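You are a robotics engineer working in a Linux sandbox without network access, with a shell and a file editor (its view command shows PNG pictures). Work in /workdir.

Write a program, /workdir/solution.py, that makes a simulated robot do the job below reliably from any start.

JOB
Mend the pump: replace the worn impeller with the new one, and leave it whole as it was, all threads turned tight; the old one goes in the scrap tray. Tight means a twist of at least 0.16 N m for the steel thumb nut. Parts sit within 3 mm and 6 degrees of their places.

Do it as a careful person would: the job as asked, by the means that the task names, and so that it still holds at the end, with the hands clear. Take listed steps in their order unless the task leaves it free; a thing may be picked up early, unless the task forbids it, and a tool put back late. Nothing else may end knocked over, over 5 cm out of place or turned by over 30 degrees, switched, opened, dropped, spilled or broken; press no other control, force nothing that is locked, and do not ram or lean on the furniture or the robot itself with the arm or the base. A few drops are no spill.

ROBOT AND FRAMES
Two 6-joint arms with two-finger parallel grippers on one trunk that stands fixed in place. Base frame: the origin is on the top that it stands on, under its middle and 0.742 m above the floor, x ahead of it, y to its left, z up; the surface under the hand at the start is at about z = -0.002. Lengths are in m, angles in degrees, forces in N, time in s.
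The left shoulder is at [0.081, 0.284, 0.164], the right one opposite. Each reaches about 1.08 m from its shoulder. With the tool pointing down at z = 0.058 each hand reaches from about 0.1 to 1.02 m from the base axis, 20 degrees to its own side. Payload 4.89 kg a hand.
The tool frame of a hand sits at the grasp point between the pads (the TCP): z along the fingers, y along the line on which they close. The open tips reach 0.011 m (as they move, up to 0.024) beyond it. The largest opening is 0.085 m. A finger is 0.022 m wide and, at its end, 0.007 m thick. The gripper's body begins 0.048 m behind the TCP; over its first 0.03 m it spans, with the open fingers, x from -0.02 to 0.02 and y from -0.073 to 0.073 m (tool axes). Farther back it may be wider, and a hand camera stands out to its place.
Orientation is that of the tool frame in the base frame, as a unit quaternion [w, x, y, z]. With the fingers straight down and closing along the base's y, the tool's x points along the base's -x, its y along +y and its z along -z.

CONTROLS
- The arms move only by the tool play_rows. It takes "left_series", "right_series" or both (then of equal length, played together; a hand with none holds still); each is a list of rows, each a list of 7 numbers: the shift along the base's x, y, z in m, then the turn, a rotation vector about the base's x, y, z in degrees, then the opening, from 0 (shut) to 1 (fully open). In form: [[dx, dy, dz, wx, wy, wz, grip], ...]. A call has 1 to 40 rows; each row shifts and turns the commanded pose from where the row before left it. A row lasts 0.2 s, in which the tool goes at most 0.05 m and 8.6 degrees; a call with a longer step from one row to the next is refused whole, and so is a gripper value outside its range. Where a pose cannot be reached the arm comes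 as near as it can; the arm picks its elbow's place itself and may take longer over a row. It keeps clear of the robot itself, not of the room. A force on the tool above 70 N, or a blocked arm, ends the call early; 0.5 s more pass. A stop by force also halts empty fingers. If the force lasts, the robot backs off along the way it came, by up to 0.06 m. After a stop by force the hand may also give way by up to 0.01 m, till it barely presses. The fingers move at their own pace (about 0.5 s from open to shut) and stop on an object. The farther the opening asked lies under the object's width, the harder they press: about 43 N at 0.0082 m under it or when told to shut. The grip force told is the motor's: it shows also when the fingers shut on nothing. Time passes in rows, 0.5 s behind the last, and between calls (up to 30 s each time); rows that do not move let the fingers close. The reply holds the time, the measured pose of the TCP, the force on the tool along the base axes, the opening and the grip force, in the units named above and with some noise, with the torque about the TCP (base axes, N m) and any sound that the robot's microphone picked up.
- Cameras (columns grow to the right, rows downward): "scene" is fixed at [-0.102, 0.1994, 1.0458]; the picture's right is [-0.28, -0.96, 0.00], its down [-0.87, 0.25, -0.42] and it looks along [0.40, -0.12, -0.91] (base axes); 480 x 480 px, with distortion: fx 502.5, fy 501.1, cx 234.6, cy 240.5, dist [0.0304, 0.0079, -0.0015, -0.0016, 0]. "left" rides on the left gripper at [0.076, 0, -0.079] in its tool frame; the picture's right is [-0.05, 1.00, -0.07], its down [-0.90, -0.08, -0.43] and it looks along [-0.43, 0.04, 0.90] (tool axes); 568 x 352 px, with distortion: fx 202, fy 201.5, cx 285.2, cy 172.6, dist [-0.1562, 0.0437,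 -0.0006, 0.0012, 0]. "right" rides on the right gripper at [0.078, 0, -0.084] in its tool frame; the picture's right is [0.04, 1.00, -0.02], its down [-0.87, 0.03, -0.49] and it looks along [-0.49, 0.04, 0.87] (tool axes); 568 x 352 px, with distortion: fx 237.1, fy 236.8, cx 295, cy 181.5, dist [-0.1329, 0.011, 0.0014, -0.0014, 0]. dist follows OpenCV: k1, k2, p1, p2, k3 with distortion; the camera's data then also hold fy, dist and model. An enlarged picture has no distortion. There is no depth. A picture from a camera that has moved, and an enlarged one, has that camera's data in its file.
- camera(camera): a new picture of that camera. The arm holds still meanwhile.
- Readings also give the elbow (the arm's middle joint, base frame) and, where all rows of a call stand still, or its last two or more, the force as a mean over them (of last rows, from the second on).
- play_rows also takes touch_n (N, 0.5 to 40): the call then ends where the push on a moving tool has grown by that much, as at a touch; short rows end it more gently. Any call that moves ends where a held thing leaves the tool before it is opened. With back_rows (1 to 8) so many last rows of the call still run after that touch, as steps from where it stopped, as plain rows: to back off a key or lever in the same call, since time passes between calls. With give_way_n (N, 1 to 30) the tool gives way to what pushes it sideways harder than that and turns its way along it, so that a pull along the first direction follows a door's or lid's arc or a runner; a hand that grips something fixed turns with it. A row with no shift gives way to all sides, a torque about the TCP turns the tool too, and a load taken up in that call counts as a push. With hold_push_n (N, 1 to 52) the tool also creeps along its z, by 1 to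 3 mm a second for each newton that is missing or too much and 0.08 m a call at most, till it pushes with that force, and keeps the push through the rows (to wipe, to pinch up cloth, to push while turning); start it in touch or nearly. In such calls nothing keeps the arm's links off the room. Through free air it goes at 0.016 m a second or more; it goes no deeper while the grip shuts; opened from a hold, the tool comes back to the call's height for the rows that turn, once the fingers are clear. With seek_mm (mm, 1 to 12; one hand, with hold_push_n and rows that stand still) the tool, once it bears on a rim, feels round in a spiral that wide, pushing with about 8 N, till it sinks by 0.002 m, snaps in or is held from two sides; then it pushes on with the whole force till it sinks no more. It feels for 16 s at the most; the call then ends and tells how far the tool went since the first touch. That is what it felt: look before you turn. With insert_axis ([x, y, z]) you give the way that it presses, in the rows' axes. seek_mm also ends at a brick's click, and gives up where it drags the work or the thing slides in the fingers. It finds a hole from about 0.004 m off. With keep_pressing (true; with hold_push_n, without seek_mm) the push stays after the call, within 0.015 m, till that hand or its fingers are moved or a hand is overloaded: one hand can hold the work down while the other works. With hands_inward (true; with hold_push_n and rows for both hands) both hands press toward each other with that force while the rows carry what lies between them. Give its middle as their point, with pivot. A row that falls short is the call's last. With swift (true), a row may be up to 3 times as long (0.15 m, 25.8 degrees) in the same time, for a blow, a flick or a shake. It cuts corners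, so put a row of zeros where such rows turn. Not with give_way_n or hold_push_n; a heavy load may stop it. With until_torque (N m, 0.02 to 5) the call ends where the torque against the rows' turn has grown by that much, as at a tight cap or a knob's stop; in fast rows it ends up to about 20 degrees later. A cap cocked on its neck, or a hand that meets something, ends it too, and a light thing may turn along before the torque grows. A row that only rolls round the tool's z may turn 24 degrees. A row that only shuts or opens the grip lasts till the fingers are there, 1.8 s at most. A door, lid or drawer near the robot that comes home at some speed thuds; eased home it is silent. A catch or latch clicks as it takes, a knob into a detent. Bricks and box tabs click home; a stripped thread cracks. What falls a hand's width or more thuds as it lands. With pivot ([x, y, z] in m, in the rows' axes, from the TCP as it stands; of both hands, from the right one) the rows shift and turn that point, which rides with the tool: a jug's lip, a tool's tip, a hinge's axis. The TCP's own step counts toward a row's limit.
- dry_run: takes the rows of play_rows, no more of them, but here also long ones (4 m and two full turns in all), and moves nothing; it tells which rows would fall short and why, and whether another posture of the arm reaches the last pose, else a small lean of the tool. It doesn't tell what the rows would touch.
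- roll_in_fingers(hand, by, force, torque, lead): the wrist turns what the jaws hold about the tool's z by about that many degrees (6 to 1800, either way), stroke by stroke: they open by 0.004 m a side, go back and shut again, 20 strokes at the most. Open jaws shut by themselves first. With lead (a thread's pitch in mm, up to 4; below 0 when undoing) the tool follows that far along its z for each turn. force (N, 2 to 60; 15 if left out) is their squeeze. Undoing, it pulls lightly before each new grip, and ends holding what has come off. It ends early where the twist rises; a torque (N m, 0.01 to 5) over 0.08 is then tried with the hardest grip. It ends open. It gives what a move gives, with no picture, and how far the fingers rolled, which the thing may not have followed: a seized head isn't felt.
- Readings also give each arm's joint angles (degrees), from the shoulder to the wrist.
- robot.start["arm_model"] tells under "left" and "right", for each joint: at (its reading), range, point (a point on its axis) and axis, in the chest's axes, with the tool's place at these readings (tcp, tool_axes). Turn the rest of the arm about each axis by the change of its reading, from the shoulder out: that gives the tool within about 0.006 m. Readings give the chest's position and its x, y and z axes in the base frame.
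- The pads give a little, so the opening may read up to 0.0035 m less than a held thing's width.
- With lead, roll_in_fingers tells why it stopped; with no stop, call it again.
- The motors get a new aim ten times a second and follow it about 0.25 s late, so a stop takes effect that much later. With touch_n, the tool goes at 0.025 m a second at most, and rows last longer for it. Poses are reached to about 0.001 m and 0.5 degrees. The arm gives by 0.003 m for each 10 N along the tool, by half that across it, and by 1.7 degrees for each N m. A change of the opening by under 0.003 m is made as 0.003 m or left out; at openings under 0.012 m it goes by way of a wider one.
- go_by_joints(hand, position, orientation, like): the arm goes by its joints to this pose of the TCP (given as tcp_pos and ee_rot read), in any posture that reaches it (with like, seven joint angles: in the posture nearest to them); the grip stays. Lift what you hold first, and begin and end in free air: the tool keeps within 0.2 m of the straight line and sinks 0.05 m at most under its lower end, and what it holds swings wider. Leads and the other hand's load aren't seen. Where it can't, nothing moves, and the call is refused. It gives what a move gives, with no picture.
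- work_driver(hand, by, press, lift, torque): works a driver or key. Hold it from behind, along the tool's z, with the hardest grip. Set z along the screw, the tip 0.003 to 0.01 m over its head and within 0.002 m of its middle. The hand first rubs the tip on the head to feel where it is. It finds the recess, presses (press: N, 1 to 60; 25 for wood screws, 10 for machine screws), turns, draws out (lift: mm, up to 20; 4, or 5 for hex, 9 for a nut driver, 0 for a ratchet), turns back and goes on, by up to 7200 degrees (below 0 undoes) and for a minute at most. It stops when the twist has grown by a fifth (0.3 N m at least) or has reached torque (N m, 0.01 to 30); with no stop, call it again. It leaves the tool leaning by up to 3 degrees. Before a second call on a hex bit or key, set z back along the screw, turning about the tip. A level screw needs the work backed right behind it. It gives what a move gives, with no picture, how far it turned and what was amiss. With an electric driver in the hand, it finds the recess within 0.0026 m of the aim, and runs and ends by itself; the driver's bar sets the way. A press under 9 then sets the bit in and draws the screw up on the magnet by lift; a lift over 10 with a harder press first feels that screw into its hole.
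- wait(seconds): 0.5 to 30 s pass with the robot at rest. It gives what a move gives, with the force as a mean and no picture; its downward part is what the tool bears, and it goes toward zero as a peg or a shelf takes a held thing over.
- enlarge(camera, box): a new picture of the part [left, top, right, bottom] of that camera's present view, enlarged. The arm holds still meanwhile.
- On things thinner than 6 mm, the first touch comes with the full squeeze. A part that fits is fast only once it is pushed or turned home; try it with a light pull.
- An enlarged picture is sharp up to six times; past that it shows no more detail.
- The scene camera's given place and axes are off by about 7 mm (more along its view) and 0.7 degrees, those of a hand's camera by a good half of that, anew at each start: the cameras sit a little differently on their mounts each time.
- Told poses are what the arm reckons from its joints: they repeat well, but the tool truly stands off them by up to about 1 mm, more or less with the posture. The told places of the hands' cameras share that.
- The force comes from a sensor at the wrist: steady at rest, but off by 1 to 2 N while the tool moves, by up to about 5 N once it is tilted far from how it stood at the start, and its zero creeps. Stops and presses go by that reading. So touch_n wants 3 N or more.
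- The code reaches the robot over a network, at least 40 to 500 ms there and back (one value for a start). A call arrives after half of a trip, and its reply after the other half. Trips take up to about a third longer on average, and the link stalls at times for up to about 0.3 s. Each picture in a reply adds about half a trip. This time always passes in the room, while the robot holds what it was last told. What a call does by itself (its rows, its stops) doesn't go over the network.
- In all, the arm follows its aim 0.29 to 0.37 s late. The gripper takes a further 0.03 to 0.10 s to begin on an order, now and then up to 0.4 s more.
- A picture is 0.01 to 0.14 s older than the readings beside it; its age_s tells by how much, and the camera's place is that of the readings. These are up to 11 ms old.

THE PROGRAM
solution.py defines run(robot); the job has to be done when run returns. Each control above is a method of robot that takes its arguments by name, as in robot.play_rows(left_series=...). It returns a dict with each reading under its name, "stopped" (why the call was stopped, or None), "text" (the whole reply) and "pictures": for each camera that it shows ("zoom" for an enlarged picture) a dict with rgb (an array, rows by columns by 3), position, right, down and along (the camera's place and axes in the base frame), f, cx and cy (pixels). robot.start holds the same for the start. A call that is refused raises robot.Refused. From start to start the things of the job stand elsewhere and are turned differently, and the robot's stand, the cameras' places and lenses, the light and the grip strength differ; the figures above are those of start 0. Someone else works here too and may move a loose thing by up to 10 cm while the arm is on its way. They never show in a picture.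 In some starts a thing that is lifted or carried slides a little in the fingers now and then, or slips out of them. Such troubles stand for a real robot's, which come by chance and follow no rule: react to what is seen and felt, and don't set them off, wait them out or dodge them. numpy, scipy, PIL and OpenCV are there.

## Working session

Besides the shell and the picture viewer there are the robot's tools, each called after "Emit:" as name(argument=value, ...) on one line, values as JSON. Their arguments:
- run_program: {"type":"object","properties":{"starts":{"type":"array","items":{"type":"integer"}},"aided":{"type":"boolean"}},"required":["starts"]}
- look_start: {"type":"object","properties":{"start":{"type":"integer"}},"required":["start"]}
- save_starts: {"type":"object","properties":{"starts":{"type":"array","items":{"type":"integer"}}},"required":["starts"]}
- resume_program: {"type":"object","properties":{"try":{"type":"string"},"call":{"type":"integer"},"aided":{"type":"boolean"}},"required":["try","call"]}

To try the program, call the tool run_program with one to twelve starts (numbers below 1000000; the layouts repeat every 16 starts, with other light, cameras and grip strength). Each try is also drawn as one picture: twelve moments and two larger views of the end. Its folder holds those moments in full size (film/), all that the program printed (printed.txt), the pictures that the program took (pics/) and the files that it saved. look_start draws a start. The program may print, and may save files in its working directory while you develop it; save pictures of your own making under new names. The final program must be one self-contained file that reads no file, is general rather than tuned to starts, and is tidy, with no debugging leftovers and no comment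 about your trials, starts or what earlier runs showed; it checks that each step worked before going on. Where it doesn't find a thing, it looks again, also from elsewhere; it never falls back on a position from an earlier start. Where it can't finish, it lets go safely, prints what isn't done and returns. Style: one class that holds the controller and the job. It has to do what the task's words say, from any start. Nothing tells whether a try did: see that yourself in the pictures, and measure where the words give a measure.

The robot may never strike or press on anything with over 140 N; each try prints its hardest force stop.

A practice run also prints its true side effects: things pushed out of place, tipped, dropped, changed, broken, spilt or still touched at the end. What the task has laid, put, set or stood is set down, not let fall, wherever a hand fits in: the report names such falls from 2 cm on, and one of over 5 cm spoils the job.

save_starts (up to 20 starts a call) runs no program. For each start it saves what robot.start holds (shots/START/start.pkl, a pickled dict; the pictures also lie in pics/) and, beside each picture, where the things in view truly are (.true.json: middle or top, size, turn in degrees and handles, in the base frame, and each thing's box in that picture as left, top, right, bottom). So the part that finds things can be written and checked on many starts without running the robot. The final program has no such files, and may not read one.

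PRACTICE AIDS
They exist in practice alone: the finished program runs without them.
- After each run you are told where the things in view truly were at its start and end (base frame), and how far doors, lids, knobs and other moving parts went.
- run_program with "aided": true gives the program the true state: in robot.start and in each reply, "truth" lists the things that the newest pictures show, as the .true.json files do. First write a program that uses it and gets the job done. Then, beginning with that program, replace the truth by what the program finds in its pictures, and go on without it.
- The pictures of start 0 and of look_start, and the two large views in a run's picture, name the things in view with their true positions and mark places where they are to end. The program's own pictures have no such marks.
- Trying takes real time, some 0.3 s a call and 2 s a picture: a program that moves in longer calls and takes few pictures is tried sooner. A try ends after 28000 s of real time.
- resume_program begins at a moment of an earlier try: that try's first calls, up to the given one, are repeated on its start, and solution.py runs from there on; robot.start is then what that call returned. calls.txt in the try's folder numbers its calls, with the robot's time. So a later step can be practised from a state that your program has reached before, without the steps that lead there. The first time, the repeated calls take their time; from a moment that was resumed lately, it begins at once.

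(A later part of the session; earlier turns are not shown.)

Emit:
run_program(starts=[0,2,5,6,7,8,9,10,11,12,13,14], aided=true)

```text
start 0: the program ran to its end; ended at 1569 s after 612 calls; force stops 0; side effects: none; picture: runs/023_start0/film.png
truly, at the start (base frame, m): new impeller middle [0.278, 0.082, 0.005], turned -20.0 degrees; pump housing middle [0.188, 0.055, 0.1], turned -93.0 degrees; steel thumb nut middle [0.24, 0.053, 0.115], turned 50.0 degrees; steel thumb nut middle [0.163, 0.102, 0.114], turned -93.0 degrees; steel thumb nut middle [0.159, 0.011, 0.115], turned -76.0 degrees; worn impeller middle [0.187, 0.055, 0.077], turned -93.0 degrees; scrap top [0.105, -0.167, 0.002], turned -174.0 degrees; leaflet middle [0.48, 0.113, 0.122], turned -86.0 degrees
truly, at the end (base frame, m): new impeller middle [0.187, 0.055, 0.077], turned 28.0 degrees; pump housing middle [0.188, 0.054, 0.1], turned -93.0 degrees; steel thumb nut middle [0.24, 0.053, 0.114], turned -78.0 degrees; steel thumb nut middle [0.163, 0.102, 0.114], turned -54.0 degrees; steel thumb nut middle [0.159, 0.011, 0.114], turned -21.0 degrees; worn impeller middle [0.108, -0.168, 0.009], turned -56.0 degrees; scrap top [0.105, -0.167, 0.002], turned -174.0 degrees; leaflet middle [0.48, 0.113, 0.122], turned -86.0 degrees
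234 692.7 new impeller cannot be gripped squarely
397 938.5 thumb nut has been moved
449 1010.8 thumb nut cannot be gripped squarely

start 2: the program ran to its end; ended at 1477 s after 525 calls; force stops 0; side effects: none; picture: runs/023_start2/film.png
truly, at the start (base frame, m): new impeller middle [0.306, -0.07, 0.007], turned 92.0 degrees; pump housing middle [0.202, 0.042, 0.1], turned -94.0 degrees; shaft cap middle [0.202, 0.042, 0.092], turned -94.0 degrees; steel thumb nut middle [0.253, 0.038, 0.115], turned 126.0 degrees; steel thumb nut middle [0.179, 0.089, 0.114], turned -94.0 degrees; steel thumb nut middle [0.172, -0.001, 0.114], turned 114.0 degrees; worn impeller middle [0.202, 0.042, 0.078], turned -94.0 degrees; scrap top [0.138, -0.171, 0.004], turned -97.0 degrees; leaflet middle [0.498, -0.001, 0.141], turned -92.0 degrees
truly, at the end (base frame, m): new impeller middle [0.201, 0.042, 0.078], turned 84.0 degrees; pump housing middle [0.202, 0.042, 0.1], turned -94.0 degrees; shaft cap middle [0.202, 0.042, 0.092], turned -98.0 degrees; steel thumb nut middle [0.253, 0.038, 0.114], turned -135.0 degrees; steel thumb nut middle [0.179, 0.089, 0.114], turned 110.0 degrees; steel thumb nut middle [0.172, -0.001, 0.114], turned -66.0 degrees; worn impeller middle [0.138, -0.172, 0.011], turned -65.0 degrees; scrap top [0.138, -0.171, 0.004], turned -97.0 degrees

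start 5: the program ran to its end; ended at 1470 s after 512 calls; force stops 0; side effects: none; picture: runs/023_start5/film.png
truly, at the start (base frame, m): new impeller middle [0.268, 0.122, 0.002], turned -141.0 degrees; pump housing middle [0.176, 0.015, 0.101], turned -97.0 degrees; shaft cap middle [0.176, 0.015, 0.092], turned -97.0 degrees; steel thumb nut middle [0.231, 0.008, 0.116], turned -97.0 degrees; steel thumb nut middle [0.154, 0.066, 0.116], turned 86.0 degrees; steel thumb nut middle [0.143, -0.03, 0.116], turned 177.0 degrees; worn impeller middle [0.176, 0.015, 0.077], turned -97.0 degrees; scrap top [0.181, -0.163, -0.002], turned -67.0 degrees; leaflet middle [0.454, -0.1, 0.119], turned -97.0 degrees
truly, at the end (base frame, m): new impeller middle [0.176, 0.015, 0.077], turned -97.0 degrees; pump housing middle [0.176, 0.014, 0.101], turned -96.0 degrees; shaft cap middle [0.176, 0.015, 0.092], turned -99.0 degrees; steel thumb nut middle [0.231, 0.008, 0.116], turned -90.0 degrees; steel thumb nut middle [0.154, 0.066, 0.116], turned -34.0 degrees; steel thumb nut middle [0.143, -0.03, 0.116], turned 61.0 degrees; worn impeller middle [0.183, -0.162, 0.006], turned -125.0 degrees; scrap top [0.181, -0.163, -0.002], turned -67.0 degrees; leaflet middle [0.454, -0.1, 0.119], turned -97.0 degrees

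start 6: the program ran to its end; ended at 1764 s after 559 calls; force stops 0; side effects: none; picture: runs/023_start6/film.png
truly, at the start (base frame, m): new impeller middle [0.129, 0.04, 0.004], turned -167.0 degrees; pump housing middle [0.201, 0.099, 0.097], turned -95.0 degrees; steel thumb nut middle [0.253, 0.094, 0.112], turned 179.0 degrees; steel thumb nut middle [0.179, 0.147, 0.111], turned -95.0 degrees; steel thumb nut middle [0.171, 0.056, 0.112], turned 108.0 degrees; scrap top [0.105, -0.118, 0.0], turned -1.0 degrees; leaflet middle [0.53, 0.129, 0.137], turned -105.0 degrees
truly, at the end (base frame, m): new impeller middle [0.201, 0.099, 0.075], turned 146.0 degrees; pump housing middle [0.202, 0.099, 0.097], turned -95.0 degrees; shaft cap middle [0.201, 0.099, 0.089], turned -96.0 degrees; steel thumb nut middle [0.253, 0.094, 0.111], turned -111.0 degrees; steel thumb nut middle [0.179, 0.147, 0.111], turned 108.0 degrees; steel thumb nut middle [0.171, 0.056, 0.111], turned -120.0 degrees; worn impeller middle [0.105, -0.121, 0.008], turned -60.0 degrees; scrap top [0.105, -0.118, 0.0], turned -1.0 degrees; leaflet middle [0.53, 0.129, 0.137], turned -105.0 degrees
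238 841.1 new impeller cannot be gripped squarely
427 1269.8 thumb nut does not go home
489 1508.5 thumb nut does not go home

start 7: the program ran to its end; ended at 1568 s after 552 calls; force stops 0; side effects: none; picture: runs/023_start7/film.png
truly, at the start (base frame, m): new impeller middle [0.243, -0.177, 0.004], turned -14.0 degrees; pump housing middle [0.158, -0.114, 0.109], turned -88.0 degrees; steel thumb nut middle [0.216, -0.111, 0.126], turned 170.0 degrees; steel thumb nut middle [0.127, -0.065, 0.124], turned -88.0 degrees; steel thumb nut middle [0.131, -0.166, 0.126], turned 170.0 degrees; scrap top [0.281, -0.406, 0.0], turned 23.0 degrees; leaflet middle [0.412, -0.034, 0.121], turned -76.0 degrees; scrap tray middle [0.281, -0.406, 0.011], turned 23.0 degrees
truly, at the end (base frame, m): new impeller middle [0.158, -0.114, 0.083], turned -88.0 degrees; pump housing middle [0.158, -0.114, 0.109], turned -87.0 degrees; steel thumb nut middle [0.216, -0.111, 0.124], turned -170.0 degrees; steel thumb nut middle [0.127, -0.065, 0.124], turned -8.0 degrees; steel thumb nut middle [0.131, -0.166, 0.124], turned -25.0 degrees; worn impeller middle [0.312, -0.395, 0.008], turned -125.0 degrees; scrap top [0.281, -0.406, 0.0], turned 23.0 degrees
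538 1534.8 thumb nut does not go home

start 8: the program ran to its end; ended at 1362 s after 465 calls; force stops 1, the hardest at 70 N; side effects: none; picture: runs/023_start8/film.png
truly, at the start (base frame, m): new impeller middle [0.308, 0.072, 0.008], turned -43.0 degrees; pump housing middle [0.186, 0.051, 0.108], turned -90.0 degrees; shaft cap middle [0.185, 0.051, 0.1], turned -90.0 degrees; steel thumb nut middle [0.241, 0.051, 0.123], turned -90.0 degrees; steel thumb nut middle [0.158, 0.1, 0.123], turned -90.0 degrees; steel thumb nut middle [0.157, 0.003, 0.123], turned -90.0 degrees; worn impeller middle [0.185, 0.051, 0.084], turned -90.0 degrees; scrap top [0.141, -0.153, 0.004], turned 177.0 degrees; leaflet middle [0.502, 0.03, 0.129], turned -101.0 degrees
truly, at the end (base frame, m): new impeller middle [0.185, 0.051, 0.084], turned -150.0 degrees; pump housing middle [0.187, 0.052, 0.109], turned -90.0 degrees; shaft cap middle [0.185, 0.051, 0.1], turned -92.0 degrees; steel thumb nut middle [0.241, 0.051, 0.123], turned -153.0 degrees; steel thumb nut middle [0.226, 0.268, 0.007], turned -161.0 degrees; steel thumb nut middle [0.257, -0.076, 0.007], turned 148.0 degrees; worn impeller middle [0.144, -0.153, 0.012], turned -65.0 degrees; scrap top [0.141, -0.153, 0.004], turned 177.0 degrees; leaflet middle [0.502, 0.03, 0.129], turned -101.0 degrees
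RuntimeError: the arm cannot reach a pose that the job needs
287 938.3 shaft cap has been moved
302 961.7 shaft cap has been moved
449 1340.0 thumb nut has been moved

start 9: the program ran to its end; ended at 1870 s after 613 calls; force stops 0; side effects: none; picture: runs/023_start9/film.png
truly, at the start (base frame, m): pump housing middle [0.182, 0.03, 0.105], turned -87.0 degrees; steel thumb nut middle [0.149, 0.079, 0.121], turned -86.0 degrees; steel thumb nut middle [0.155, -0.022, 0.121], turned 69.0 degrees; scrap top [0.228, -0.176, -0.004], turned -125.0 degrees; leaflet middle [0.473, -0.03, 0.132], turned -86.0 degrees
truly, at the end (base frame, m): pump housing middle [0.182, 0.03, 0.105], turned -87.0 degrees; steel thumb nut middle [0.239, 0.034, 0.12], turned -11.0 degrees; steel thumb nut middle [0.149, 0.079, 0.12], turned 50.0 degrees; steel thumb nut middle [0.155, -0.022, 0.12], turned -95.0 degrees; worn impeller middle [0.231, -0.177, 0.005], turned -95.0 degrees; scrap top [0.228, -0.176, -0.004], turned -125.0 degrees; scrap tray middle [0.228, -0.176, 0.007], turned -125.0 degrees; leaflet middle [0.473, -0.03, 0.132], turned -86.0 degrees
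RuntimeError: the thumb nut does not go home
237 817.0 new impeller cannot be gripped squarely
436 1257.8 thumb nut does not go home
451 1291.4 thumb nut does not go home
560 1741.9 thumb nut does not go home
573 1773.4 thumb nut does not go home
586 1805.3 thumb nut does not go home
599 1837.2 thumb nut does not go home
613 1870.1 thumb nut does not go home

start 10: the program ran to its end; ended at 1874 s after 577 calls; force stops 0; side effects: none; picture: runs/023_start10/film.png
truly, at the start (base frame, m): new impeller middle [0.247, -0.066, -0.001], turned -55.0 degrees; pump housing middle [0.188, 0.122, 0.093], turned -89.0 degrees; shaft cap middle [0.188, 0.122, 0.084], turned -89.0 degrees; steel thumb nut middle [0.24, 0.122, 0.107], turned -45.0 degrees; steel thumb nut middle [0.161, 0.167, 0.107], turned -102.0 degrees; steel thumb nut middle [0.162, 0.076, 0.108], turned 4.0 degrees; worn impeller middle [0.188, 0.122, 0.07], turned -89.0 degrees; scrap top [0.084, -0.166, -0.005], turned -110.0 degrees; leaflet middle [0.502, 0.235, 0.125], turned -98.0 degrees
truly, at the end (base frame, m): new impeller middle [0.188, 0.121, 0.07], turned -89.0 degrees; pump housing middle [0.188, 0.121, 0.093], turned -89.0 degrees; shaft cap middle [0.188, 0.122, 0.084], turned 90.0 degrees; steel thumb nut middle [0.24, 0.122, 0.106], turned 167.0 degrees; steel thumb nut middle [0.161, 0.167, 0.106], turned -43.0 degrees; steel thumb nut middle [0.162, 0.076, 0.106], turned -21.0 degrees; worn impeller middle [0.085, -0.168, 0.003], turned -80.0 degrees; scrap top [0.084, -0.166, -0.005], turned -110.0 degrees; leaflet middle [0.502, 0.235, 0.125], turned -98.0 degrees
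371 1103.1 housing has slid in the fingers

start 11: the program ran to its end; ended at 1483 s after 525 calls; force stops 0; side effects: none; picture: runs/023_start11/film.png
truly, at the start (base frame, m): new impeller middle [0.281, -0.077, 0.003], turned 47.0 degrees; pump housing middle [0.166, 0.029, 0.1], turned -85.0 degrees; steel thumb nut middle [0.22, 0.034, 0.115], turned -85.0 degrees; steel thumb nut middle [0.135, 0.074, 0.115], turned 54.0 degrees; steel thumb nut middle [0.143, -0.02, 0.115], turned -85.0 degrees; worn impeller middle [0.166, 0.029, 0.077], turned -85.0 degrees; scrap top [0.031, -0.231, -0.001], turned -97.0 degrees; leaflet middle [0.486, -0.018, 0.13], turned -96.0 degrees
truly, at the end (base frame, m): new impeller middle [0.166, 0.029, 0.077], turned 35.0 degrees; pump housing middle [0.167, 0.029, 0.1], turned -85.0 degrees; steel thumb nut middle [0.22, 0.034, 0.115], turned 0.0 degrees; steel thumb nut middle [0.135, 0.074, 0.115], turned -47.0 degrees; steel thumb nut middle [0.143, -0.02, 0.115], turned -51.0 degrees; worn impeller middle [0.032, -0.232, 0.007], turned -65.0 degrees; scrap top [0.031, -0.231, -0.001], turned -97.0 degrees

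start 12: the program ran to its end; ended at 1525 s after 508 calls; force stops 0; side effects: none; picture: runs/023_start12/film.png
truly, at the start (base frame, m): new impeller middle [0.326, -0.085, 0.002], turned 108.0 degrees; pump housing middle [0.19, 0.078, 0.099], turned -90.0 degrees; steel thumb nut middle [0.244, 0.078, 0.113], turned -90.0 degrees; steel thumb nut middle [0.163, 0.125, 0.114], turned -91.0 degrees; steel thumb nut middle [0.162, 0.031, 0.114], turned -32.0 degrees; worn impeller middle [0.19, 0.078, 0.076], turned -90.0 degrees; scrap top [0.131, -0.143, -0.002], turned -78.0 degrees; leaflet middle [0.512, 0.037, 0.133], turned -88.0 degrees
truly, at the end (base frame, m): new impeller middle [0.19, 0.078, 0.076], turned 89.0 degrees; pump housing middle [0.19, 0.078, 0.099], turned -90.0 degrees; steel thumb nut middle [0.244, 0.078, 0.113], turned -18.0 degrees; steel thumb nut middle [0.163, 0.125, 0.113], turned 10.0 degrees; steel thumb nut middle [0.162, 0.031, 0.113], turned -111.0 degrees; worn impeller middle [0.131, -0.144, 0.006], turned -50.0 degrees; scrap top [0.131, -0.143, -0.002], turned -78.0 degrees

start 13: the program ran to its end; ended at 1050 s after 371 calls; force stops 0; side effects: none; picture: runs/023_start13/film.png
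truly, at the start (base frame, m): new impeller middle [0.224, -0.044, 0.001], turned 139.0 degrees; pump housing middle [0.161, 0.084, 0.098], turned -95.0 degrees; steel thumb nut middle [0.214, 0.08, 0.113], turned -157.0 degrees; steel thumb nut middle [0.137, 0.134, 0.114], turned 36.0 degrees; steel thumb nut middle [0.129, 0.04, 0.113], turned 23.0 degrees; scrap top [0.149, -0.159, -0.003], turned -38.0 degrees; leaflet middle [0.409, -0.047, 0.136], turned -103.0 degrees; scrap tray middle [0.149, -0.159, 0.008], turned -38.0 degrees
truly, at the end (base frame, m): new impeller middle [0.16, 0.085, 0.075], turned 145.0 degrees; pump housing middle [0.254, 0.315, 0.03], turned -90.0 degrees; shaft cap middle [0.16, 0.084, 0.091], turned -95.0 degrees; steel thumb nut middle [0.244, 0.195, 0.0], turned 158.0 degrees; steel thumb nut middle [0.297, 0.137, 0.0], turned 104.0 degrees; worn impeller middle [0.15, -0.162, 0.005], turned -100.0 degrees; leaflet middle [0.409, -0.047, 0.136], turned -103.0 degrees; scrap tray middle [0.149, -0.159, 0.008], turned -38.0 degrees
RuntimeError: the shaft cap does not go home
325 956.1 shaft cap does not go home
337 980.0 shaft cap does not go home
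348 1002.9 shaft cap does not go home
360 1026.8 shaft cap does not go home
371 1049.4 shaft cap does not go home

start 14: the program ran to its end; ended at 1813 s after 520 calls; force stops 0; side effects: none; picture: runs/023_start14/film.png
truly, at the start (base frame, m): new impeller middle [0.312, 0.061, -0.001], turned -102.0 degrees; pump housing middle [0.21, 0.136, 0.097], turned -96.0 degrees; steel thumb nut middle [0.264, 0.13, 0.112], turned 74.0 degrees; steel thumb nut middle [0.187, 0.186, 0.111], turned -96.0 degrees; steel thumb nut middle [0.177, 0.092, 0.112], turned 25.0 degrees; scrap top [0.304, -0.176, -0.005], turned -88.0 degrees; leaflet middle [0.483, 0.173, 0.118], turned -96.0 degrees; scrap tray middle [0.304, -0.176, 0.006], turned -88.0 degrees
truly, at the end (base frame, m): new impeller middle [0.21, 0.136, 0.073], turned -156.0 degrees; pump housing middle [0.211, 0.136, 0.097], turned -96.0 degrees; steel thumb nut middle [0.264, 0.13, 0.111], turned -23.0 degrees; steel thumb nut middle [0.187, 0.186, 0.111], turned -149.0 degrees; steel thumb nut middle [0.177, 0.092, 0.111], turned -150.0 degrees; worn impeller middle [0.305, -0.177, 0.003], turned -60.0 degrees; scrap top [0.304, -0.176, -0.005], turned -88.0 degrees; leaflet middle [0.483, 0.173, 0.118], turned -96.0 degrees
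```

```bash
cd /workdir && ./lg 023_start8 436 470 210 | grep -v TRUE | tail -75; grep -n "70\|force on the tool" runs/023_start8/log.txt | grep -i "stopped\|above\|over" | head
```

```text
 443 1327.4 < sight True <nut bench [0.242 0.1951 0.0144] y-38.1>
 443 1327.4 < find <nut bench [0.242 0.1951 0.0144] y-38.1>
 443 1327.4 > pick_up <nut bench [0.242 0.1951 0.0144] y-38.1>, 385.0000
 443 1327.4 > free_view <arr>, [0.242 0.1951 0.0274 391.8972 0. 0. ], [0.242 0.1951 0.0144]
 443 1327.4 < free_view True
 443 1327.4 > free_view <arr>, [0.242 0.1951 0.0274 371.8972 0. 0. ], [0.242 0.1951 0.0144]
 443 1327.4 < free_view True
 443 1327.4 > free_view <arr>, [0.242 0.1951 0.0274 351.8972 0. 0. ], [0.242 0.1951 0.0144]
 443 1327.4 < free_view True
 443 1327.4 > free_view <arr>, [0.242 0.1951 0.0274 331.8972 0. 0. ], [0.242 0.1951 0.0144]
 443 1327.4 < free_view True
 443 1327.4 > free_view <arr>, [0.242 0.1951 0.0274 311.8972 0. 0. ], [0.242 0.1951 0.0144]
 443 1327.4 < free_view True
 443 1327.4 > free_view <arr>, [0.242 0.1951 0.0274 291.8972 0. 0. ], [0.242 0.1951 0.0144]
 443 1327.4 < free_view True
 443 1327.4 > free_view <arr>, [0.242 0.1951 0.0274 271.8972 0. 0. ], [0.242 0.1951 0.0144]
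 443 1327.4 < free_view True
 443 1327.4 > free_view <arr>, [0.242 0.1951 0.0274 251.8972 0. 0. ], [0.242 0.1951 0.0144]
 443 1327.4 < free_view False
 443 1327.4 > free_view <arr>, [0.242 0.1951 0.0274 231.8972 0. 0. ], [0.242 0.1951 0.0144]
 443 1327.4 < free_view True
 443 1327.4 > free_view <arr>, [0.242 0.1951 0.0274 211.8972 0. 0. ], [0.242 0.1951 0.0144]
 443 1327.4 < free_view True
 443 1327.4 > free_view <arr>, [0.242 0.1951 0.0274 191.8972 0. 0. ], [0.242 0.1951 0.0144]
 443 1327.4 < free_view True
 443 1327.4 > free_view <arr>, [0.242 0.1951 0.0274 171.8972 0. 0. ], [0.242 0.1951 0.0144]
 443 1327.4 < free_view True
 443 1327.4 > free_view <arr>, [0.242 0.1951 0.0274 151.8972 0. 0. ], [0.242 0.1951 0.0144]
 443 1327.4 < free_view True
 443 1327.4 > free_view <arr>, [0.242 0.1951 0.0274 131.8972 0. 0. ], [0.242 0.1951 0.0144]
 443 1327.4 < free_view True
 445 1334.1 . play 23 [0.2427 0.1954 0.0694 391.5759] F [-0.8, -0.4, -0.2] Tz -0.02 o 0.0328 g 0.0 ['stops so far: 1, the hardest at 70 N']
 446 1337.2 . play 11 {'touch_n': 5} [0.2426 0.1955 0.0286 391.5759] F [-0.9, -0.5, 0.0] Tz -0.01 o 0.0328 g 0.1 ['stops so far: 1, the hardest at 70 N']
 447 1338.4 . play 1 [0.2424 0.1954 0.0277 391.5759] F [-0.8, -0.6, -0.1] Tz -0.03 o 0.0328 g 0.1 ['stops so far: 1, the hardest at 70 N']
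 448 1340.0 . play 3 [0.2423 0.1954 0.0277 391.5759] F [-0.7, -0.7, -0.2] Tz -0.03 o 0.0328 g 0.1 ['stops so far: 1, the hardest at 70 N']
 448 1340.0 > free_view <arr>, [0.242 0.1951 0.0274 391.8972 0. 0. ], [0.242 0.1951 0.0144]
 448 1340.0 < free_view True
 449 1340.0 < find_face <face s0.03 f0.15 z0.9695 [0.2437 0.1974 0.0144]>
 449 1340.0 !! pick_up LookupError('the nut has been moved')
 449 1340.0 !! fetch LookupError('the nut has been moved')
 449 1340.0 !! fit_nut LookupError('the nut has been moved')
 449 1340.0 PRINT retry the nut has been moved
 449 1340.0 > fit_nut <nut bench [0.242 0.1951 0.0144] y-38.1>
 450 1340.0 > fetch <nut bench [0.242 0.1951 0.0144] y-38.1>, 385.0000
 450 1340.0 > find <nut bench [0.242 0.1951 0.0144] y-38.1>
 450 1340.0 > sight <nut bench [0.242 0.1951 0.0144] y-38.1>
 450 1340.0 > free_view <arr>, [0.2386 0.201 0.1835 330. 0. 0. ], [0.242 0.1951 0.0144]
 450 1340.0 < free_view True
 452 1345.4 . play 15 [0.24 0.2006 0.184 329.8715] F [-0.6, -0.9, -0.7] Tz -0.04 o 0.0328 g 0.1 ['stops so far: 1, the hardest at 70 N']
 453 1345.4 < find_face <face s0.02 f0.10 z0.9637 [0.2465 0.1926 0.0144]>
 453 1345.4 > free_view <arr>, [0.2479 0.1985 0.1835 240. 0. 0. ], [0.242 0.1951 0.0144]
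 453 1345.4 < free_view True
 455 1350.6 . play 16 [0.2488 0.1983 0.184 240.0015] F [-1.1, -0.5, -0.7] Tz -0.02 o 0.0328 g 0.1 ['stops so far: 1, the hardest at 70 N']
 456 1350.6 < find_face <face s0.02 f0.10 z1.0459 [0.2393 0.1904 0.0144]>
 456 1350.6 > free_view <arr>, [0.1918 0.228 0.1646 330. -7.5 -12.9904], [0.242 0.1951 0.0144]
 456 1350.6 < free_view True
 457 1350.6 . dry right hand would fall short: row 16 (row 16: the arm would meet the other arm; short by 0.011 m and 0.0 degrees; no clear posture 
 457 1350.6 > free_view <arr>, [0.2749 0.2453 0.1646 240. -12.9904 7.5 ], [0.242 0.1951 0.0144]
 457 1350.6 < free_view True
 459 1354.1 . play 6 [0.2768 0.2446 0.1651 239.6475] F [-0.7, -0.6, -0.1] Tz -0.01 o 0.0328 g 0.0 ['stops so far: 1, the hardest at 70 N']
 460 1355.7 . play 3 [0.2746 0.2457 0.1643 240.1635] F [-0.5, -0.4, -0.3] Tz 0.0 o 0.0328 g 0.1 ['stops so far: 1, the hardest at 70 N']
 461 1355.7 < find_face <face s0.02 f0.12 z0.9470 [0.2367 0.2008 0.0144]>
 461 1355.7 < sight False <nut bench [0.242 0.1951 0.0144] y-38.1>
 461 1355.7 > survey 0.0000
 462 1357.8 . play 20 [0.2746 0.2456 0.2672 240.1635] F [-0.5, -0.8, -1.0] Tz -0.04 o 0.0328 g 0.1 ['right hand out of reach, approached as far as the arm can: row 3 (row 3: the arm would meet the other arm; sh
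 463 1359.0 . play 15 [0.2749 0.243 0.2677 240.1635] F [-0.6, -0.7, -0.8] Tz -0.04 o 0.0328 g 0.0 ['right hand out of reach, approached as far as the arm can: row 1 (row 1: the arm would meet the other arm; sho
 464 1360.2 . play 15 [0.2749 0.243 0.2676 240.1635] F [-0.8, -0.6, -0.8] Tz -0.04 o 0.0328 g 0.1 ['right hand out of reach, approached as far as the arm can: row 1 (row 1: the arm would meet the other arm; sho
 465 1361.4 . play 15 [0.2748 0.243 0.2676 240.1635] F [-0.5, -0.7, -0.9] Tz -0.04 o 0.0328 g 0.0 ['right hand out of reach, approached as far as the arm can: row 1 (row 1: the arm would meet the other arm; sho
 465 1361.4 !! survey RuntimeError('the arm cannot reach a pose that the job needs')
 465 1361.4 !! find RuntimeError('the arm cannot reach a pose that the job needs')
 465 1361.4 !! fetch RuntimeError('the arm cannot reach a pose that the job needs')
 465 1361.4 !! fit_nut RuntimeError('the arm cannot reach a pose that the job needs')
 465 1361.4 !! mend RuntimeError('the arm cannot reach a pose that the job needs')
 465 1361.4 Traceback (most recent call last):
 465 1361.4 cpu 20.54967131 wall 1446.3554418087006
215: 162  708.3      . roll 0 {'by': -1800, 'force': 30, 'torque': 0.8, 'lead': -0.8} [  0.157    0.0028   0.1523 388.0169] F [-0.7, -0.1, -1.3] Tz 0.0 o 0.0232 g 30.1 ['fingers rolled: -340.0', 'strokes: 3', 'stopped: it has come off its thread and is still held']
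272: 197  783.7       . play 20 {'touch_n': 4} [  0.2998   0.1346   0.0276 270.    ] F [-0.4, -0.5, -0.1] Tz 0.01 o 0.0157 g 30.8 ['stopped in row 16: touch']
387: 270  908.7      . play 18 {'touch_n': 5} [  0.1857   0.052    0.1162 239.2338] F [-0.1, -0.5, 0.3] Tz 0.0 o 0.0099 g 0.0 ['stopped in row 18: touch']
388: 271  910.7      . play 20 {'hold_push_n': 52} [  0.1861   0.0524   0.1162 239.5892] F [-0.4, -0.1, 0.9] Tz 0.0 o 0.0061 g 19.9 ['stops so far: 1, the hardest at 70 N', 'stopped in row 6: the force on the tool passed its limit at 70 N (the readings are from after the stop)']
390: 273  915.9      . play 17 {'touch_n': 5} [  0.1852   0.0519   0.1164 239.5892] F [-0.4, -0.5, 0.2] Tz -0.02 o 0.0104 g 0.0 ['stops so far: 1, the hardest at 70 N', 'stopped in row 15: touch']
540: 324 1000.9      . play 21 {'touch_n': 5} [  0.1855   0.0518   0.1193 239.5892] F [-0.3, -0.5, 0.6] Tz -0.01 o 0.0157 g 30.9 ['stops so far: 1, the hardest at 70 N', 'stopped in row 19: touch']
557: 339 1025.2      . play 18 {'touch_n': 5} [  0.186    0.0514   0.1317 239.5892] F [-0.8, -0.5, 0.4] Tz 0.0 o 0.0 g 20.9 ['stops so far: 1, the hardest at 70 N', 'stopped in row 16: touch']
559: 341 1031.8      . play 3  [  0.1833   0.0493   0.1334 239.5892] F [-0.5, -0.3, -0.6] Tz -0.05 o 0.0019 g 0.1 ['stops so far: 1, the hardest at 70 N', 'stopped in row 3: the held thing left the tool']
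561: 343 1036.4      . play 17 {'touch_n': 5} [  0.1859   0.0514   0.1307 239.5892] F [-1.8, -0.4, 1.5] Tz -0.03 o 0.0016 g 1.3 ['stops so far: 1, the hardest at 70 N', 'stopped in row 13: touch']
611: 367 1080.0      . play 35 {'touch_n': 5} [  0.1856   0.0521   0.145  209.073 ] F [-0.8, -0.9, 0.0] Tz -0.01 o 0.0317 g 31.0 ['stops so far: 1, the hardest at 70 N', 'stopped in row 35: touch']
```

```bash
cd /workdir && ./lg 023_start13 296 338 200 | tail -75
```

```text
 296 902.1 < find_face <face s0.92 f0.96 z1.0240 [0.2708 0.0149 0.0055]>
 297 904.3 . play 2 [0.2705 0.0143 0.0188 179.8854] F [-0.6, 0.0, -0.7] Tz 0.0 o 0.0152 g 38.0 
 298 905.8 . play 3 [0.2705 0.0141 0.0387 179.8854] F [-0.6, 0.8, -0.7] Tz -0.02 o 0.0152 g 37.8 
 298 905.8 < pick_up True <shaft cap hand [0.2704 0.0148 0.0059] y-60.2>
 298 905.8 < fetch True <shaft cap hand [0.2704 0.0148 0.0059] y-60.2>
 298 905.8 > slip_over <shaft cap hand [0.2704 0.0148 0.0059] y-60.2>, 0.1041, (235.0881, 295.0881, 175.0881, 355.0881), 12
 300 909.5 . play 11 [0.1593 0.0836 0.1303 234.9245] F [-0.8, -0.1, -0.5] Tz -0.01 o 0.0152 g 38.0 
 300 909.5 > still_square <shaft cap hand [0.2704 0.0148 0.0059] y-60.2>
 300 909.5 < still_square True <shaft cap hand [0.2704 0.0148 0.0059] y-60.2>
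 301 911.2 . play 4 [0.159 0.0833 0.1209 234.9245] F [0.1, -0.5, -0.6] Tz -0.01 o 0.0152 g 38.2 
 302 912.4 . play 1 [0.1599 0.0839 0.1207 234.9245] F [0.2, -0.2, -0.4] Tz 0.0 o 0.0152 g 37.3 
 303 913.6 . play 1 [0.1606 0.0851 0.1208 235.437 ] F [-0.2, -0.4, 0.1] Tz -0.01 o 0.0152 g 38.0 
 304 914.7 . play 1 [0.1599 0.0838 0.1206 234.9245] F [-0.3, 0.0, -0.2] Tz 0.0 o 0.0152 g 37.5 
 305 915.9 . play 1 [0.1605 0.0846 0.1207 234.9245] F [-0.5, 0.4, -0.2] Tz 0.01 o 0.0152 g 37.5 
 306 917.5 . play 3 [0.1605 0.0846 0.1207 234.9245] F [-0.3, 0.0, -0.3] Tz 0.01 o 0.0152 g 38.1 
 307 922.0 . play 21 {'touch_n': 5} [0.1608 0.0851 0.1095 234.9245] F [-0.3, 0.1, 0.6] Tz 0.02 o 0.0152 g 37.5 ['stopped in row 18: touch']
 307 922.0 > feed 0.1068, 12
 308 923.6 . play 3 [0.1608 0.0852 0.1094 234.9245] F [-1.0, -0.9, 5.0] Tz 0.01 o 0.0152 g 37.7 
 309 925.1 . play 3 [0.1607 0.0852 0.1092 234.9245] F [-1.9, -3.3, 12.4] Tz 0.02 o 0.0152 g 38.0 
 310 926.8 . play 3 [0.1607 0.0852 0.1092 234.9245] F [-2.2, -3.0, 12.3] Tz 0.02 o 0.0152 g 38.1 
 311 928.1 . play 2 [0.1598 0.0845 0.1095 235.437 ] F [0.6, 0.8, 1.9] Tz 0.0 o 0.0152 g 37.6 
 312 929.8 . play 3 [0.1599 0.0845 0.1095 235.437 ] F [0.4, 0.8, 2.4] Tz 0.0 o 0.0152 g 37.5 
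 312 929.8 < slip_over <shaft cap hand [0.2704 0.0148 0.0059] y-60.2>
 313 931.4 . play 2 [0.1599 0.0846 0.1084 235.437 ] F [-0.4, 0.6, -0.6] Tz 0.0 o 0.0252 g 0.1 ['heard: snap']
 314 933.2 . play 4 [0.1603 0.0843 0.1476 235.437 ] F [-1.2, -0.5, -0.7] Tz -0.02 o 0.0252 g 0.0 
 314 933.2 > press_home <shaft cap pump [0.1599 0.0845 0.0966] y-4.6>, 0.0020
 316 935.2 . play 3 [0.1603 0.0839 0.1484 234.9245] F [-0.8, 0.0, -0.9] Tz -0.03 o 0.0252 g 0.0 
 317 936.8 . play 2 [0.1603 0.0839 0.1484 234.9245] F [-0.4, 0.1, -0.8] Tz -0.02 o 0.0024 g 0.1 
 318 938.0 . play 1 [0.1603 0.0839 0.1484 234.9245] F [-0.2, -0.3, -0.9] Tz -0.03 o 0.0024 g 0.1 
 319 939.5 . play 3 [0.1603 0.0839 0.1484 234.9245] F [-0.5, -0.1, -0.7] Tz -0.03 o 0.0024 g 0.1 
 320 943.4 . play 18 {'touch_n': 5} [0.1606 0.0841 0.1218 234.9245] F [-0.4, 0.0, 0.3] Tz -0.01 o 0.002 g 0.0 ['stopped in row 15: touch']
 321 948.4 . play 20 {'hold_push_n': 52} [0.1607 0.085 0.1211 235.0261] F [-4.6, -11.3, 52.3] Tz -0.01 o 0.0 g 27.9 
 322 950.1 . play 3 [0.1599 0.082 0.1232 235.0261] F [-0.9, 0.9, -0.2] Tz -0.01 o 0.002 g 0.1 ['stopped in row 3: the held thing left the tool']
 323 951.2 . play 1 [0.1604 0.084 0.1295 235.0261] F [-0.8, 0.0, -0.6] Tz -0.01 o 0.002 g 0.0 
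 324 954.5 . play 17 {'touch_n': 5} [0.1602 0.0839 0.1218 235.0261] F [0.1, -0.1, 0.6] Tz 0.0 o 0.002 g 0.1 ['stopped in row 12: touch']
 325 956.1 . play 3 [0.1599 0.0847 0.1499 235.0261] F [0.0, 0.4, -0.6] Tz -0.03 o 0.002 g 0.0 
 325 956.1 !! press_home LookupError('the shaft cap does not go home')
 325 956.1 !! fit_cap LookupError('the shaft cap does not go home')
 325 956.1 PRINT retry the shaft cap does not go home
 325 956.1 > fit_cap <shaft cap pump [0.1602 0.0845 0.098 ] y-4.6>
 325 956.1 > fetch <shaft cap pump [0.1602 0.0845 0.098 ] y-4.6>
 325 956.1 < fetch False <shaft cap pump [0.1602 0.0845 0.098 ] y-4.6>
 325 956.1 > press_home <shaft cap pump [0.1602 0.0845 0.098 ] y-4.6>, 0.0020
 327 958.1 . play 3 [0.16 0.0847 0.1498 235.0261] F [0.2, 0.6, -0.7] Tz -0.02 o 0.002 g 0.1 
 328 959.5 . play 2 [0.16 0.0847 0.1498 235.0261] F [-0.1, 0.3, -0.8] Tz -0.02 o 0.002 g 0.0 
 329 960.7 . play 1 [0.16 0.0847 0.1498 235.0261] F [-0.1, 0.5, -0.6] Tz -0.03 o 0.002 g 0.1 
 330 961.8 . play 1 [0.16 0.0847 0.1498 235.0261] F [0.2, 0.6, -1.1] Tz -0.02 o 0.002 g 0.1 
 331 963.4 . play 3 [0.16 0.0847 0.1498 235.0261] F [0.0, 0.6, -0.5] Tz -0.02 o 0.002 g 0.1 
 332 967.5 . play 18 {'touch_n': 5} [0.1598 0.0848 0.1218 235.0261] F [-0.8, 0.1, 0.2] Tz 0.0 o 0.002 g 0.0 ['stopped in row 16: touch']
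 333 972.5 . play 20 {'hold_push_n': 52} [0.1606 0.0852 0.1209 235.0261] F [-4.8, -9.7, 51.7] Tz 0.01 o 0.0 g 27.8 
 334 974.1 . play 3 [0.1593 0.0828 0.1224 235.0261] F [-0.6, 0.2, -0.3] Tz 0.0 o 0.002 g 0.1 ['stopped in row 3: the held thing left the tool']
 335 975.3 . play 1 [0.1599 0.085 0.1298 235.0261] F [-0.2, 0.6, -0.9] Tz -0.02 o 0.002 g 0.1 
 336 978.4 . play 17 {'touch_n': 5} [0.1602 0.0845 0.1219 235.0261] F [0.0, 0.6, 0.2] Tz 0.0 o 0.0016 g 0.0 ['stopped in row 11: touch']
 337 980.0 . play 3 [0.16 0.0848 0.1491 235.0261] F [-0.8, 0.3, -0.7] Tz -0.02 o 0.002 g 0.1 
 337 980.0 !! press_home LookupError('the shaft cap does not go home')
 337 980.0 !! fit_cap LookupError('the shaft cap does not go home')
 337 980.0 PRINT retry the shaft cap does not go home
 337 980.0 > fit_cap <shaft cap pump [0.1602 0.0845 0.0981] y-4.6>
 337 980.0 > fetch <shaft cap pump [0.1602 0.0845 0.0981] y-4.6>
 337 980.0 < fetch False <shaft cap pump [0.1602 0.0845 0.0981] y-4.6>
 337 980.0 > press_home <shaft cap pump [0.1602 0.0845 0.0981] y-4.6>, 0.0020
```

```bash
cd /workdir && for s in 13 8 2 10; do echo == $s; grep "TRUE shaft cap\|TRUE worn\|TRUE new\|heard" runs/023_start$s/log.txt | sed -e 's/   */ /g' | sed -e 's/ rel .*//' | cut -c1-150; grep -m1 "< measure_pump" runs/023_start$s/log.txt; grep "press_home <" runs/023_start$s/log.txt | head -4; done
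```

```text
== 13
 3 6.4 TRUE new impeller (0.224, -0.044, 0.001) 139.0 0
 11 18.0 TRUE shaft cap (0.16, 0.085, 0.09) -95.0 0
 11 18.0 TRUE worn impeller (0.16, 0.085, 0.075) -95.0 0
 192 724.3 . play 21 [ 0.1605 0.0841 0.1491 235.1807] F [-0.8, 0.3, -0.5] Tz -0.01 o 0.0152 g 37.9 ['heard: pop']
 206 748.8 TRUE worn impeller (0.16, 0.084, 0.075) -95.0 0
 214 769.2 TRUE worn impeller (0.15, -0.162, 0.005) -100.0 0
 235 801.6 TRUE new impeller (0.161, 0.083, 0.113) 145.0 0
 286 885.2 TRUE new impeller (0.16, 0.085, 0.075) 145.0 0
 286 885.2 TRUE shaft cap (0.27, 0.015, 0.0) -151.0 0
 313 931.4 . play 2 [ 0.1599 0.0846 0.1084 235.437 ] F [-0.4, 0.6, -0.6] Tz 0.0 o 0.0252 g 0.1 ['heard: snap']
 100  132.1  < measure_pump <housing pump [0.1601 0.0846 0.1344] y-4.9>
 271  855.9   > press_home <new impeller pump [0.1603 0.0842 0.0813] y25.0>, 0.0095
 314  933.2   > press_home <shaft cap pump [0.1599 0.0845 0.0966] y-4.6>, 0.0020
 325  956.1   > press_home <shaft cap pump [0.1602 0.0845 0.098 ] y-4.6>, 0.0020
 337  980.0   > press_home <shaft cap pump [0.1602 0.0845 0.0981] y-4.6>, 0.0020
== 8
 3 6.0 TRUE new impeller (0.308, 0.072, 0.008) -43.0 0
 3 6.0 TRUE shaft cap (0.185, 0.051, 0.1) -90.0 0
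 3 6.0 TRUE worn impeller (0.185, 0.051, 0.084) -90.0 0
 193 773.2 . play 21 [ 0.1853 0.051 0.1599 239.845 ] F [-0.8, -0.4, -1.3] Tz -0.05 o 0.0157 g 30.8 ['heard: pop']
 207 797.7 TRUE shaft cap (0.3, 0.135, 0.007) -61.0 0
 215 817.5 TRUE worn impeller (0.144, -0.153, 0.012) -65.0 0
 235 851.2 TRUE new impeller (0.185, 0.052, 0.123) -150.0 0
 277 922.1 TRUE new impeller (0.185, 0.051, 0.084) -150.0 0
 340 1030.2 . play 20 {'hold_push_n': 52} [ 0.1865 0.0515 0.13 239.7456] F [-5.6, -11.8, 53.1] Tz -0.03 o 0.0 g 20.6 ['heard: snap', 'stops so far: 1,
 347 1042.7 TRUE shaft cap (0.185, 0.051, 0.1) -92.0 0
  98  127.5  < measure_pump <housing pump [0.1857 0.0515 0.146 ] y-0.4>
 262  895.3   > press_home <new impeller pump [0.1855 0.0508 0.0918] y-90.2>, 0.0095
 333 1014.7   > press_home <shaft cap pump [0.1859 0.0513 0.1063] y-0.7>, 0.0020
== 2
 3 6.1 TRUE new impeller (0.306, -0.07, 0.007) 92.0 0
 3 6.1 TRUE shaft cap (0.202, 0.042, 0.092) -94.0 0
 3 6.1 TRUE worn impeller (0.202, 0.042, 0.078) -94.0 0
 190 634.4 . play 21 [ 0.2018 0.042 0.1511 235.5384] F [0.2, -0.5, -0.8] Tz -0.02 o 0.0145 g 45.3 ['heard: pop']
 204 656.7 TRUE shaft cap (0.314, 0.089, 0.006) -151.0 0
 212 675.3 TRUE worn impeller (0.138, -0.172, 0.011) -65.0 0
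 226 693.9 TRUE new impeller (0.307, -0.07, 0.007) 92.0 0
 231 700.1 TRUE new impeller (0.201, 0.042, 0.115) 85.0 0
 278 769.6 TRUE new impeller (0.201, 0.042, 0.078) 84.0 0
 319 832.9 . play 20 {'hold_push_n': 52} [ 0.2018 0.0432 0.122 235.7945] F [-9.2, -12.0, 53.3] Tz 0.02 o 0.0 g 34.6 ['heard: snap']
 326 844.4 TRUE shaft cap (0.202, 0.042, 0.092) -98.0 0
  99  108.9  < measure_pump <housing pump [0.2019 0.042  0.1344] y-4.4>
 263  743.1   > press_home <new impeller pump [0.2022 0.0421 0.0845] y25.2>, 0.0095
 311  817.5   > press_home <shaft cap pump [0.2018 0.042  0.0981] y-4.4>, 0.0020
== 10
 3 7.3 TRUE new impeller (0.247, -0.066, -0.001) -55.0 0
 3 7.3 TRUE shaft cap (0.188, 0.122, 0.084) -89.0 0
 3 7.3 TRUE worn impeller (0.188, 0.122, 0.07) -89.0 0
 193 768.0 . play 21 [ 0.1871 0.1222 0.1443 240.9253] F [0.6, 1.3, -0.5] Tz 0.0 o 0.015 g 33.8 ['heard: pop']
 207 797.8 TRUE shaft cap (0.301, 0.165, -0.002) 30.0 0
 215 821.2 TRUE worn impeller (0.085, -0.168, 0.003) -80.0 0
 247 877.5 TRUE new impeller (0.246, -0.066, -0.001) -55.0 0
 253 886.9 TRUE new impeller (0.188, 0.121, 0.108) -89.0 0
 304 975.8 TRUE new impeller (0.188, 0.121, 0.07) -89.0 0
 340 1045.0 . play 20 {'hold_push_n': 52} [ 0.1873 0.1223 0.1135 240.9253] F [-2.0, -9.2, 50.7] Tz 0.03 o 0.0 g 23.6 ['heard: snap']
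 347 1057.9 TRUE shaft cap (0.188, 0.122, 0.084) 90.0 0
  99  143.7  < measure_pump <housing pump [0.1865 0.1215 0.1272] y0.9>
 290  945.7   > press_home <new impeller pump [0.1868 0.1218 0.0744] y-29.3>, 0.0095
 333 1029.0   > press_home <shaft cap pump [0.1869 0.1208 0.0896] y180.9>, 0.0020
```

```bash
cd /workdir && ./lg 023_start8 262 305 200 | grep -v free_view
```

```text
 262 895.3 . play 4 [0.1836 0.0497 0.1412 239.7456] F [-0.5, -0.4, -0.8] Tz -0.03 o 0.0547 g 0.0 
 262 895.3 > press_home <new impeller pump [0.1855 0.0508 0.0918] y-90.2>, 0.0095
 264 897.4 . play 3 [0.1847 0.0504 0.1448 239.7456] F [-0.5, -0.3, -0.4] Tz -0.01 o 0.0547 g 0.2 
 265 898.6 . play 1 [0.1864 0.0517 0.1459 239.2338] F [-0.7, -0.3, -0.5] Tz -0.03 o 0.0547 g 0.1 
 266 900.4 . play 2 [0.1864 0.0517 0.1458 239.2338] F [-0.8, -0.3, -0.5] Tz -0.02 o 0.0099 g 0.0 
 267 901.5 . play 1 [0.1864 0.0517 0.1458 239.2338] F [-0.7, -0.3, -0.4] Tz -0.03 o 0.0099 g 0.1 
 268 902.7 . play 1 [0.1864 0.0517 0.1458 239.2338] F [-0.7, -0.4, -0.5] Tz -0.02 o 0.0099 g 0.1 
 269 904.3 . play 3 [0.1864 0.0517 0.1458 239.2338] F [-0.8, -0.3, -0.4] Tz -0.03 o 0.0099 g 0.1 
 270 908.7 . play 18 {'touch_n': 5} [0.1857 0.052 0.1162 239.2338] F [-0.1, -0.5, 0.3] Tz 0.0 o 0.0099 g 0.0 ['stopped in row 18: touch']
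 271 910.7 . play 20 {'hold_push_n': 52} [0.1861 0.0524 0.1162 239.5892] F [-0.4, -0.1, 0.9] Tz 0.0 o 0.0061 g 19.9 ['stops so far: 1, the hardest at 70 N', 'stopped in row 6: the force on the tool pa
 272 912.0 . play 2 [0.185 0.0516 0.126 239.5892] F [-0.7, -0.6, -0.6] Tz -0.03 o 0.0104 g 0.1 ['stops so far: 1, the hardest at 70 N']
 273 915.9 . play 17 {'touch_n': 5} [0.1852 0.0519 0.1164 239.5892] F [-0.4, -0.5, 0.2] Tz -0.02 o 0.0104 g 0.0 ['stops so far: 1, the hardest at 70 N', 'stopped in row 15: touch']
 274 917.5 . play 3 [0.1858 0.0509 0.1456 239.5892] F [-0.4, -0.4, -1.1] Tz -0.03 o 0.0104 g 0.1 ['stops so far: 1, the hardest at 70 N']
 274 917.5 < press_home <new impeller pump [0.1857 0.0515 0.0924] y-90.2>
 274 917.5 < fit_impeller <new impeller pump [0.1857 0.0515 0.0924] y-90.2>
 274 917.5 > fit_cap <shaft cap bench [0.2998 0.1352 0.0135] y29.7>
 274 917.5 > fetch <shaft cap bench [0.2998 0.1352 0.0135] y29.7>
 274 917.5 > find <shaft cap bench [0.2998 0.1352 0.0135] y29.7>
 274 917.5 > sight <shaft cap bench [0.2998 0.1352 0.0135] y29.7>
 276 922.1 . play 16 [0.2964 0.1414 0.1834 329.8715] F [-0.7, -0.6, -0.7] Tz -0.02 o 0.0104 g 0.0 ['stops so far: 1, the hardest at 70 N']
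 277 922.1 TRUE new impeller (0.185, 0.051, 0.084) -150.0 0 rel [-111.4 -90.4 -99.4]
 277 922.1 < find_face <face s0.95 f0.96 z1.0146 [0.3007 0.1348 0.0135]>
 279 927.3 . play 16 [0.3064 0.139 0.183 239.7456] F [-0.9, -0.1, -0.6] Tz -0.01 o 0.0104 g 0.1 ['stops so far: 1, the hardest at 70 N']
 280 927.3 < find_face <face s0.94 f0.96 z1.0173 [0.3001 0.1346 0.0135]>
 280 927.3 < sight True <shaft cap bench [0.3003 0.135 0.0121] y29.7>
 280 927.3 < find <shaft cap bench [0.3003 0.135 0.0121] y29.7>
 280 927.3 > pick_up <shaft cap bench [0.3003 0.135 0.0121] y29.7>, None
 282 931.2 . play 8 [0.301 0.1354 0.0694 269.5138] F [-0.3, -0.9, -0.4] Tz -0.02 o 0.0256 g 0.0 ['stops so far: 1, the hardest at 70 N']
 283 934.3 . play 11 {'touch_n': 5} [0.301 0.1355 0.0262 269.5138] F [-0.3, -0.5, 0.1] Tz 0.0 o 0.0256 g 0.1 ['stops so far: 1, the hardest at 70 N']
 284 935.5 . play 1 [0.3013 0.1355 0.0255 269.5138] F [-0.5, -0.7, 0.0] Tz -0.01 o 0.0256 g 0.0 ['stops so far: 1, the hardest at 70 N']
 285 936.7 . play 1 [0.3004 0.1349 0.0254 269.5138] F [-0.2, -0.6, -0.2] Tz -0.02 o 0.0256 g 0.2 ['stops so far: 1, the hardest at 70 N']
 286 938.3 . play 3 [0.3004 0.1349 0.0254 269.5138] F [0.0, -0.8, -0.2] Tz -0.02 o 0.0256 g 0.0 ['stops so far: 1, the hardest at 70 N']
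 287 938.3 < find_face <face s0.87 f0.36 z0.9873 [0.3004 0.1353 0.0121]>
 287 938.3 !! pick_up LookupError('the shaft cap has been moved')
 287 938.3 !! fetch LookupError('the shaft cap has been moved')
 287 938.3 !! fit_cap LookupError('the shaft cap has been moved')
 287 938.3 PRINT retry the shaft cap has been moved
 287 938.3 > fit_cap <shaft cap bench [0.3003 0.135 0.0121] y29.7>
 287 938.3 > fetch <shaft cap bench [0.3003 0.135 0.0121] y29.7>
 287 938.3 > find <shaft cap bench [0.3003 0.135 0.0121] y29.7>
 287 938.3 > sight <shaft cap bench [0.3003 0.135 0.0121] y29.7>
 289 943.3 . play 15 [0.2971 0.1417 0.1834 329.8715] F [-0.3, -0.6, 0.0] Tz -0.02 o 0.0256 g 0.1 ['stops so far: 1, the hardest at 70 N']
 290 943.3 < find_face <face s0.95 f0.97 z1.0220 [0.3 0.135 0.0121]>
 292 948.5 . play 16 [0.3068 0.1394 0.1833 240.0015] F [-0.8, -0.6, -0.6] Tz -0.02 o 0.0256 g 0.0 ['stops so far: 1, the hardest at 70 N']
 293 948.5 < find_face <face s0.95 f0.96 z1.0227 [0.3002 0.135 0.0121]>
 293 948.5 < sight True <shaft cap bench [0.3001 0.1349 0.0125] y29.7>
 293 948.5 < find <shaft cap bench [0.3001 0.1349 0.0125] y29.7>
 293 948.5 > pick_up <shaft cap bench [0.3001 0.1349 0.0125] y29.7>, None
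 295 952.2 . play 8 [0.3006 0.1352 0.0689 269.3517] F [-0.5, -0.2, -0.4] Tz 0.0 o 0.0256 g 0.1 ['stops so far: 1, the hardest at 70 N']
 296 955.4 . play 11 {'touch_n': 5} [0.3009 0.1352 0.0267 269.3517] F [-0.3, -0.4, 0.1] Tz 0.0 o 0.0256 g 0.3 ['stops so far: 1, the hardest at 70 N']
 297 956.5 . play 1 [0.3009 0.135 0.0255 269.3517] F [-0.7, -0.5, 0.1] Tz -0.01 o 0.0256 g 0.0 ['stops so far: 1, the hardest at 70 N']
 298 957.7 . play 1 [0.3009 0.135 0.0255 269.8379] F [-0.4, -0.5, -0.1] Tz -0.02 o 0.0256 g 0.1 ['stops so far: 1, the hardest at 70 N']
 299 958.9 . play 1 [0.2992 0.1357 0.0257 269.8379] F [-0.1, -0.4, -0.2] Tz 0.0 o 0.0256 g 0.2 ['stops so far: 1, the hardest at 70 N']
 300 960.0 . play 1 [0.3001 0.1346 0.0254 269.8379] F [-0.3, -0.3, -0.2] Tz -0.01 o 0.0256 g 0.0 ['stops so far: 1, the hardest at 70 N']
 301 961.7 . play 3 [0.3 0.1347 0.0254 269.8379] F [-0.1, -0.4, 0.0] Tz -0.01 o 0.0256 g 0.1 ['stops so far: 1, the hardest at 70 N']
 302 961.7 < find_face <face s0.86 f0.37 z0.9805 [0.3 0.135 0.0125]>
 302 961.7 !! pick_up LookupError('the shaft cap has been moved')
 302 961.7 !! fetch LookupError('the shaft cap has been moved')
 302 961.7 !! fit_cap LookupError('the shaft cap has been moved')
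 302 961.7 PRINT retry the shaft cap has been moved
 302 961.7 > fit_cap <shaft cap bench [0.3001 0.1349 0.0125] y29.7>
 302 961.7 > fetch <shaft cap bench [0.3001 0.1349 0.0125] y29.7>
 302 961.7 > find <shaft cap bench [0.3001 0.1349 0.0125] y29.7>
 302 961.7 > sight <shaft cap bench [0.3001 0.1349 0.0125] y29.7>
 304 966.8 . play 15 [0.2972 0.1411 0.183 329.8417] F [0.1, -0.9, -0.4] Tz -0.02 o 0.0256 g 0.1 ['stops so far: 1, the hardest at 70 N']
 305 966.8 < find_face <face s0.95 f0.96 z1.0196 [0.3003 0.135 0.0125]>
```

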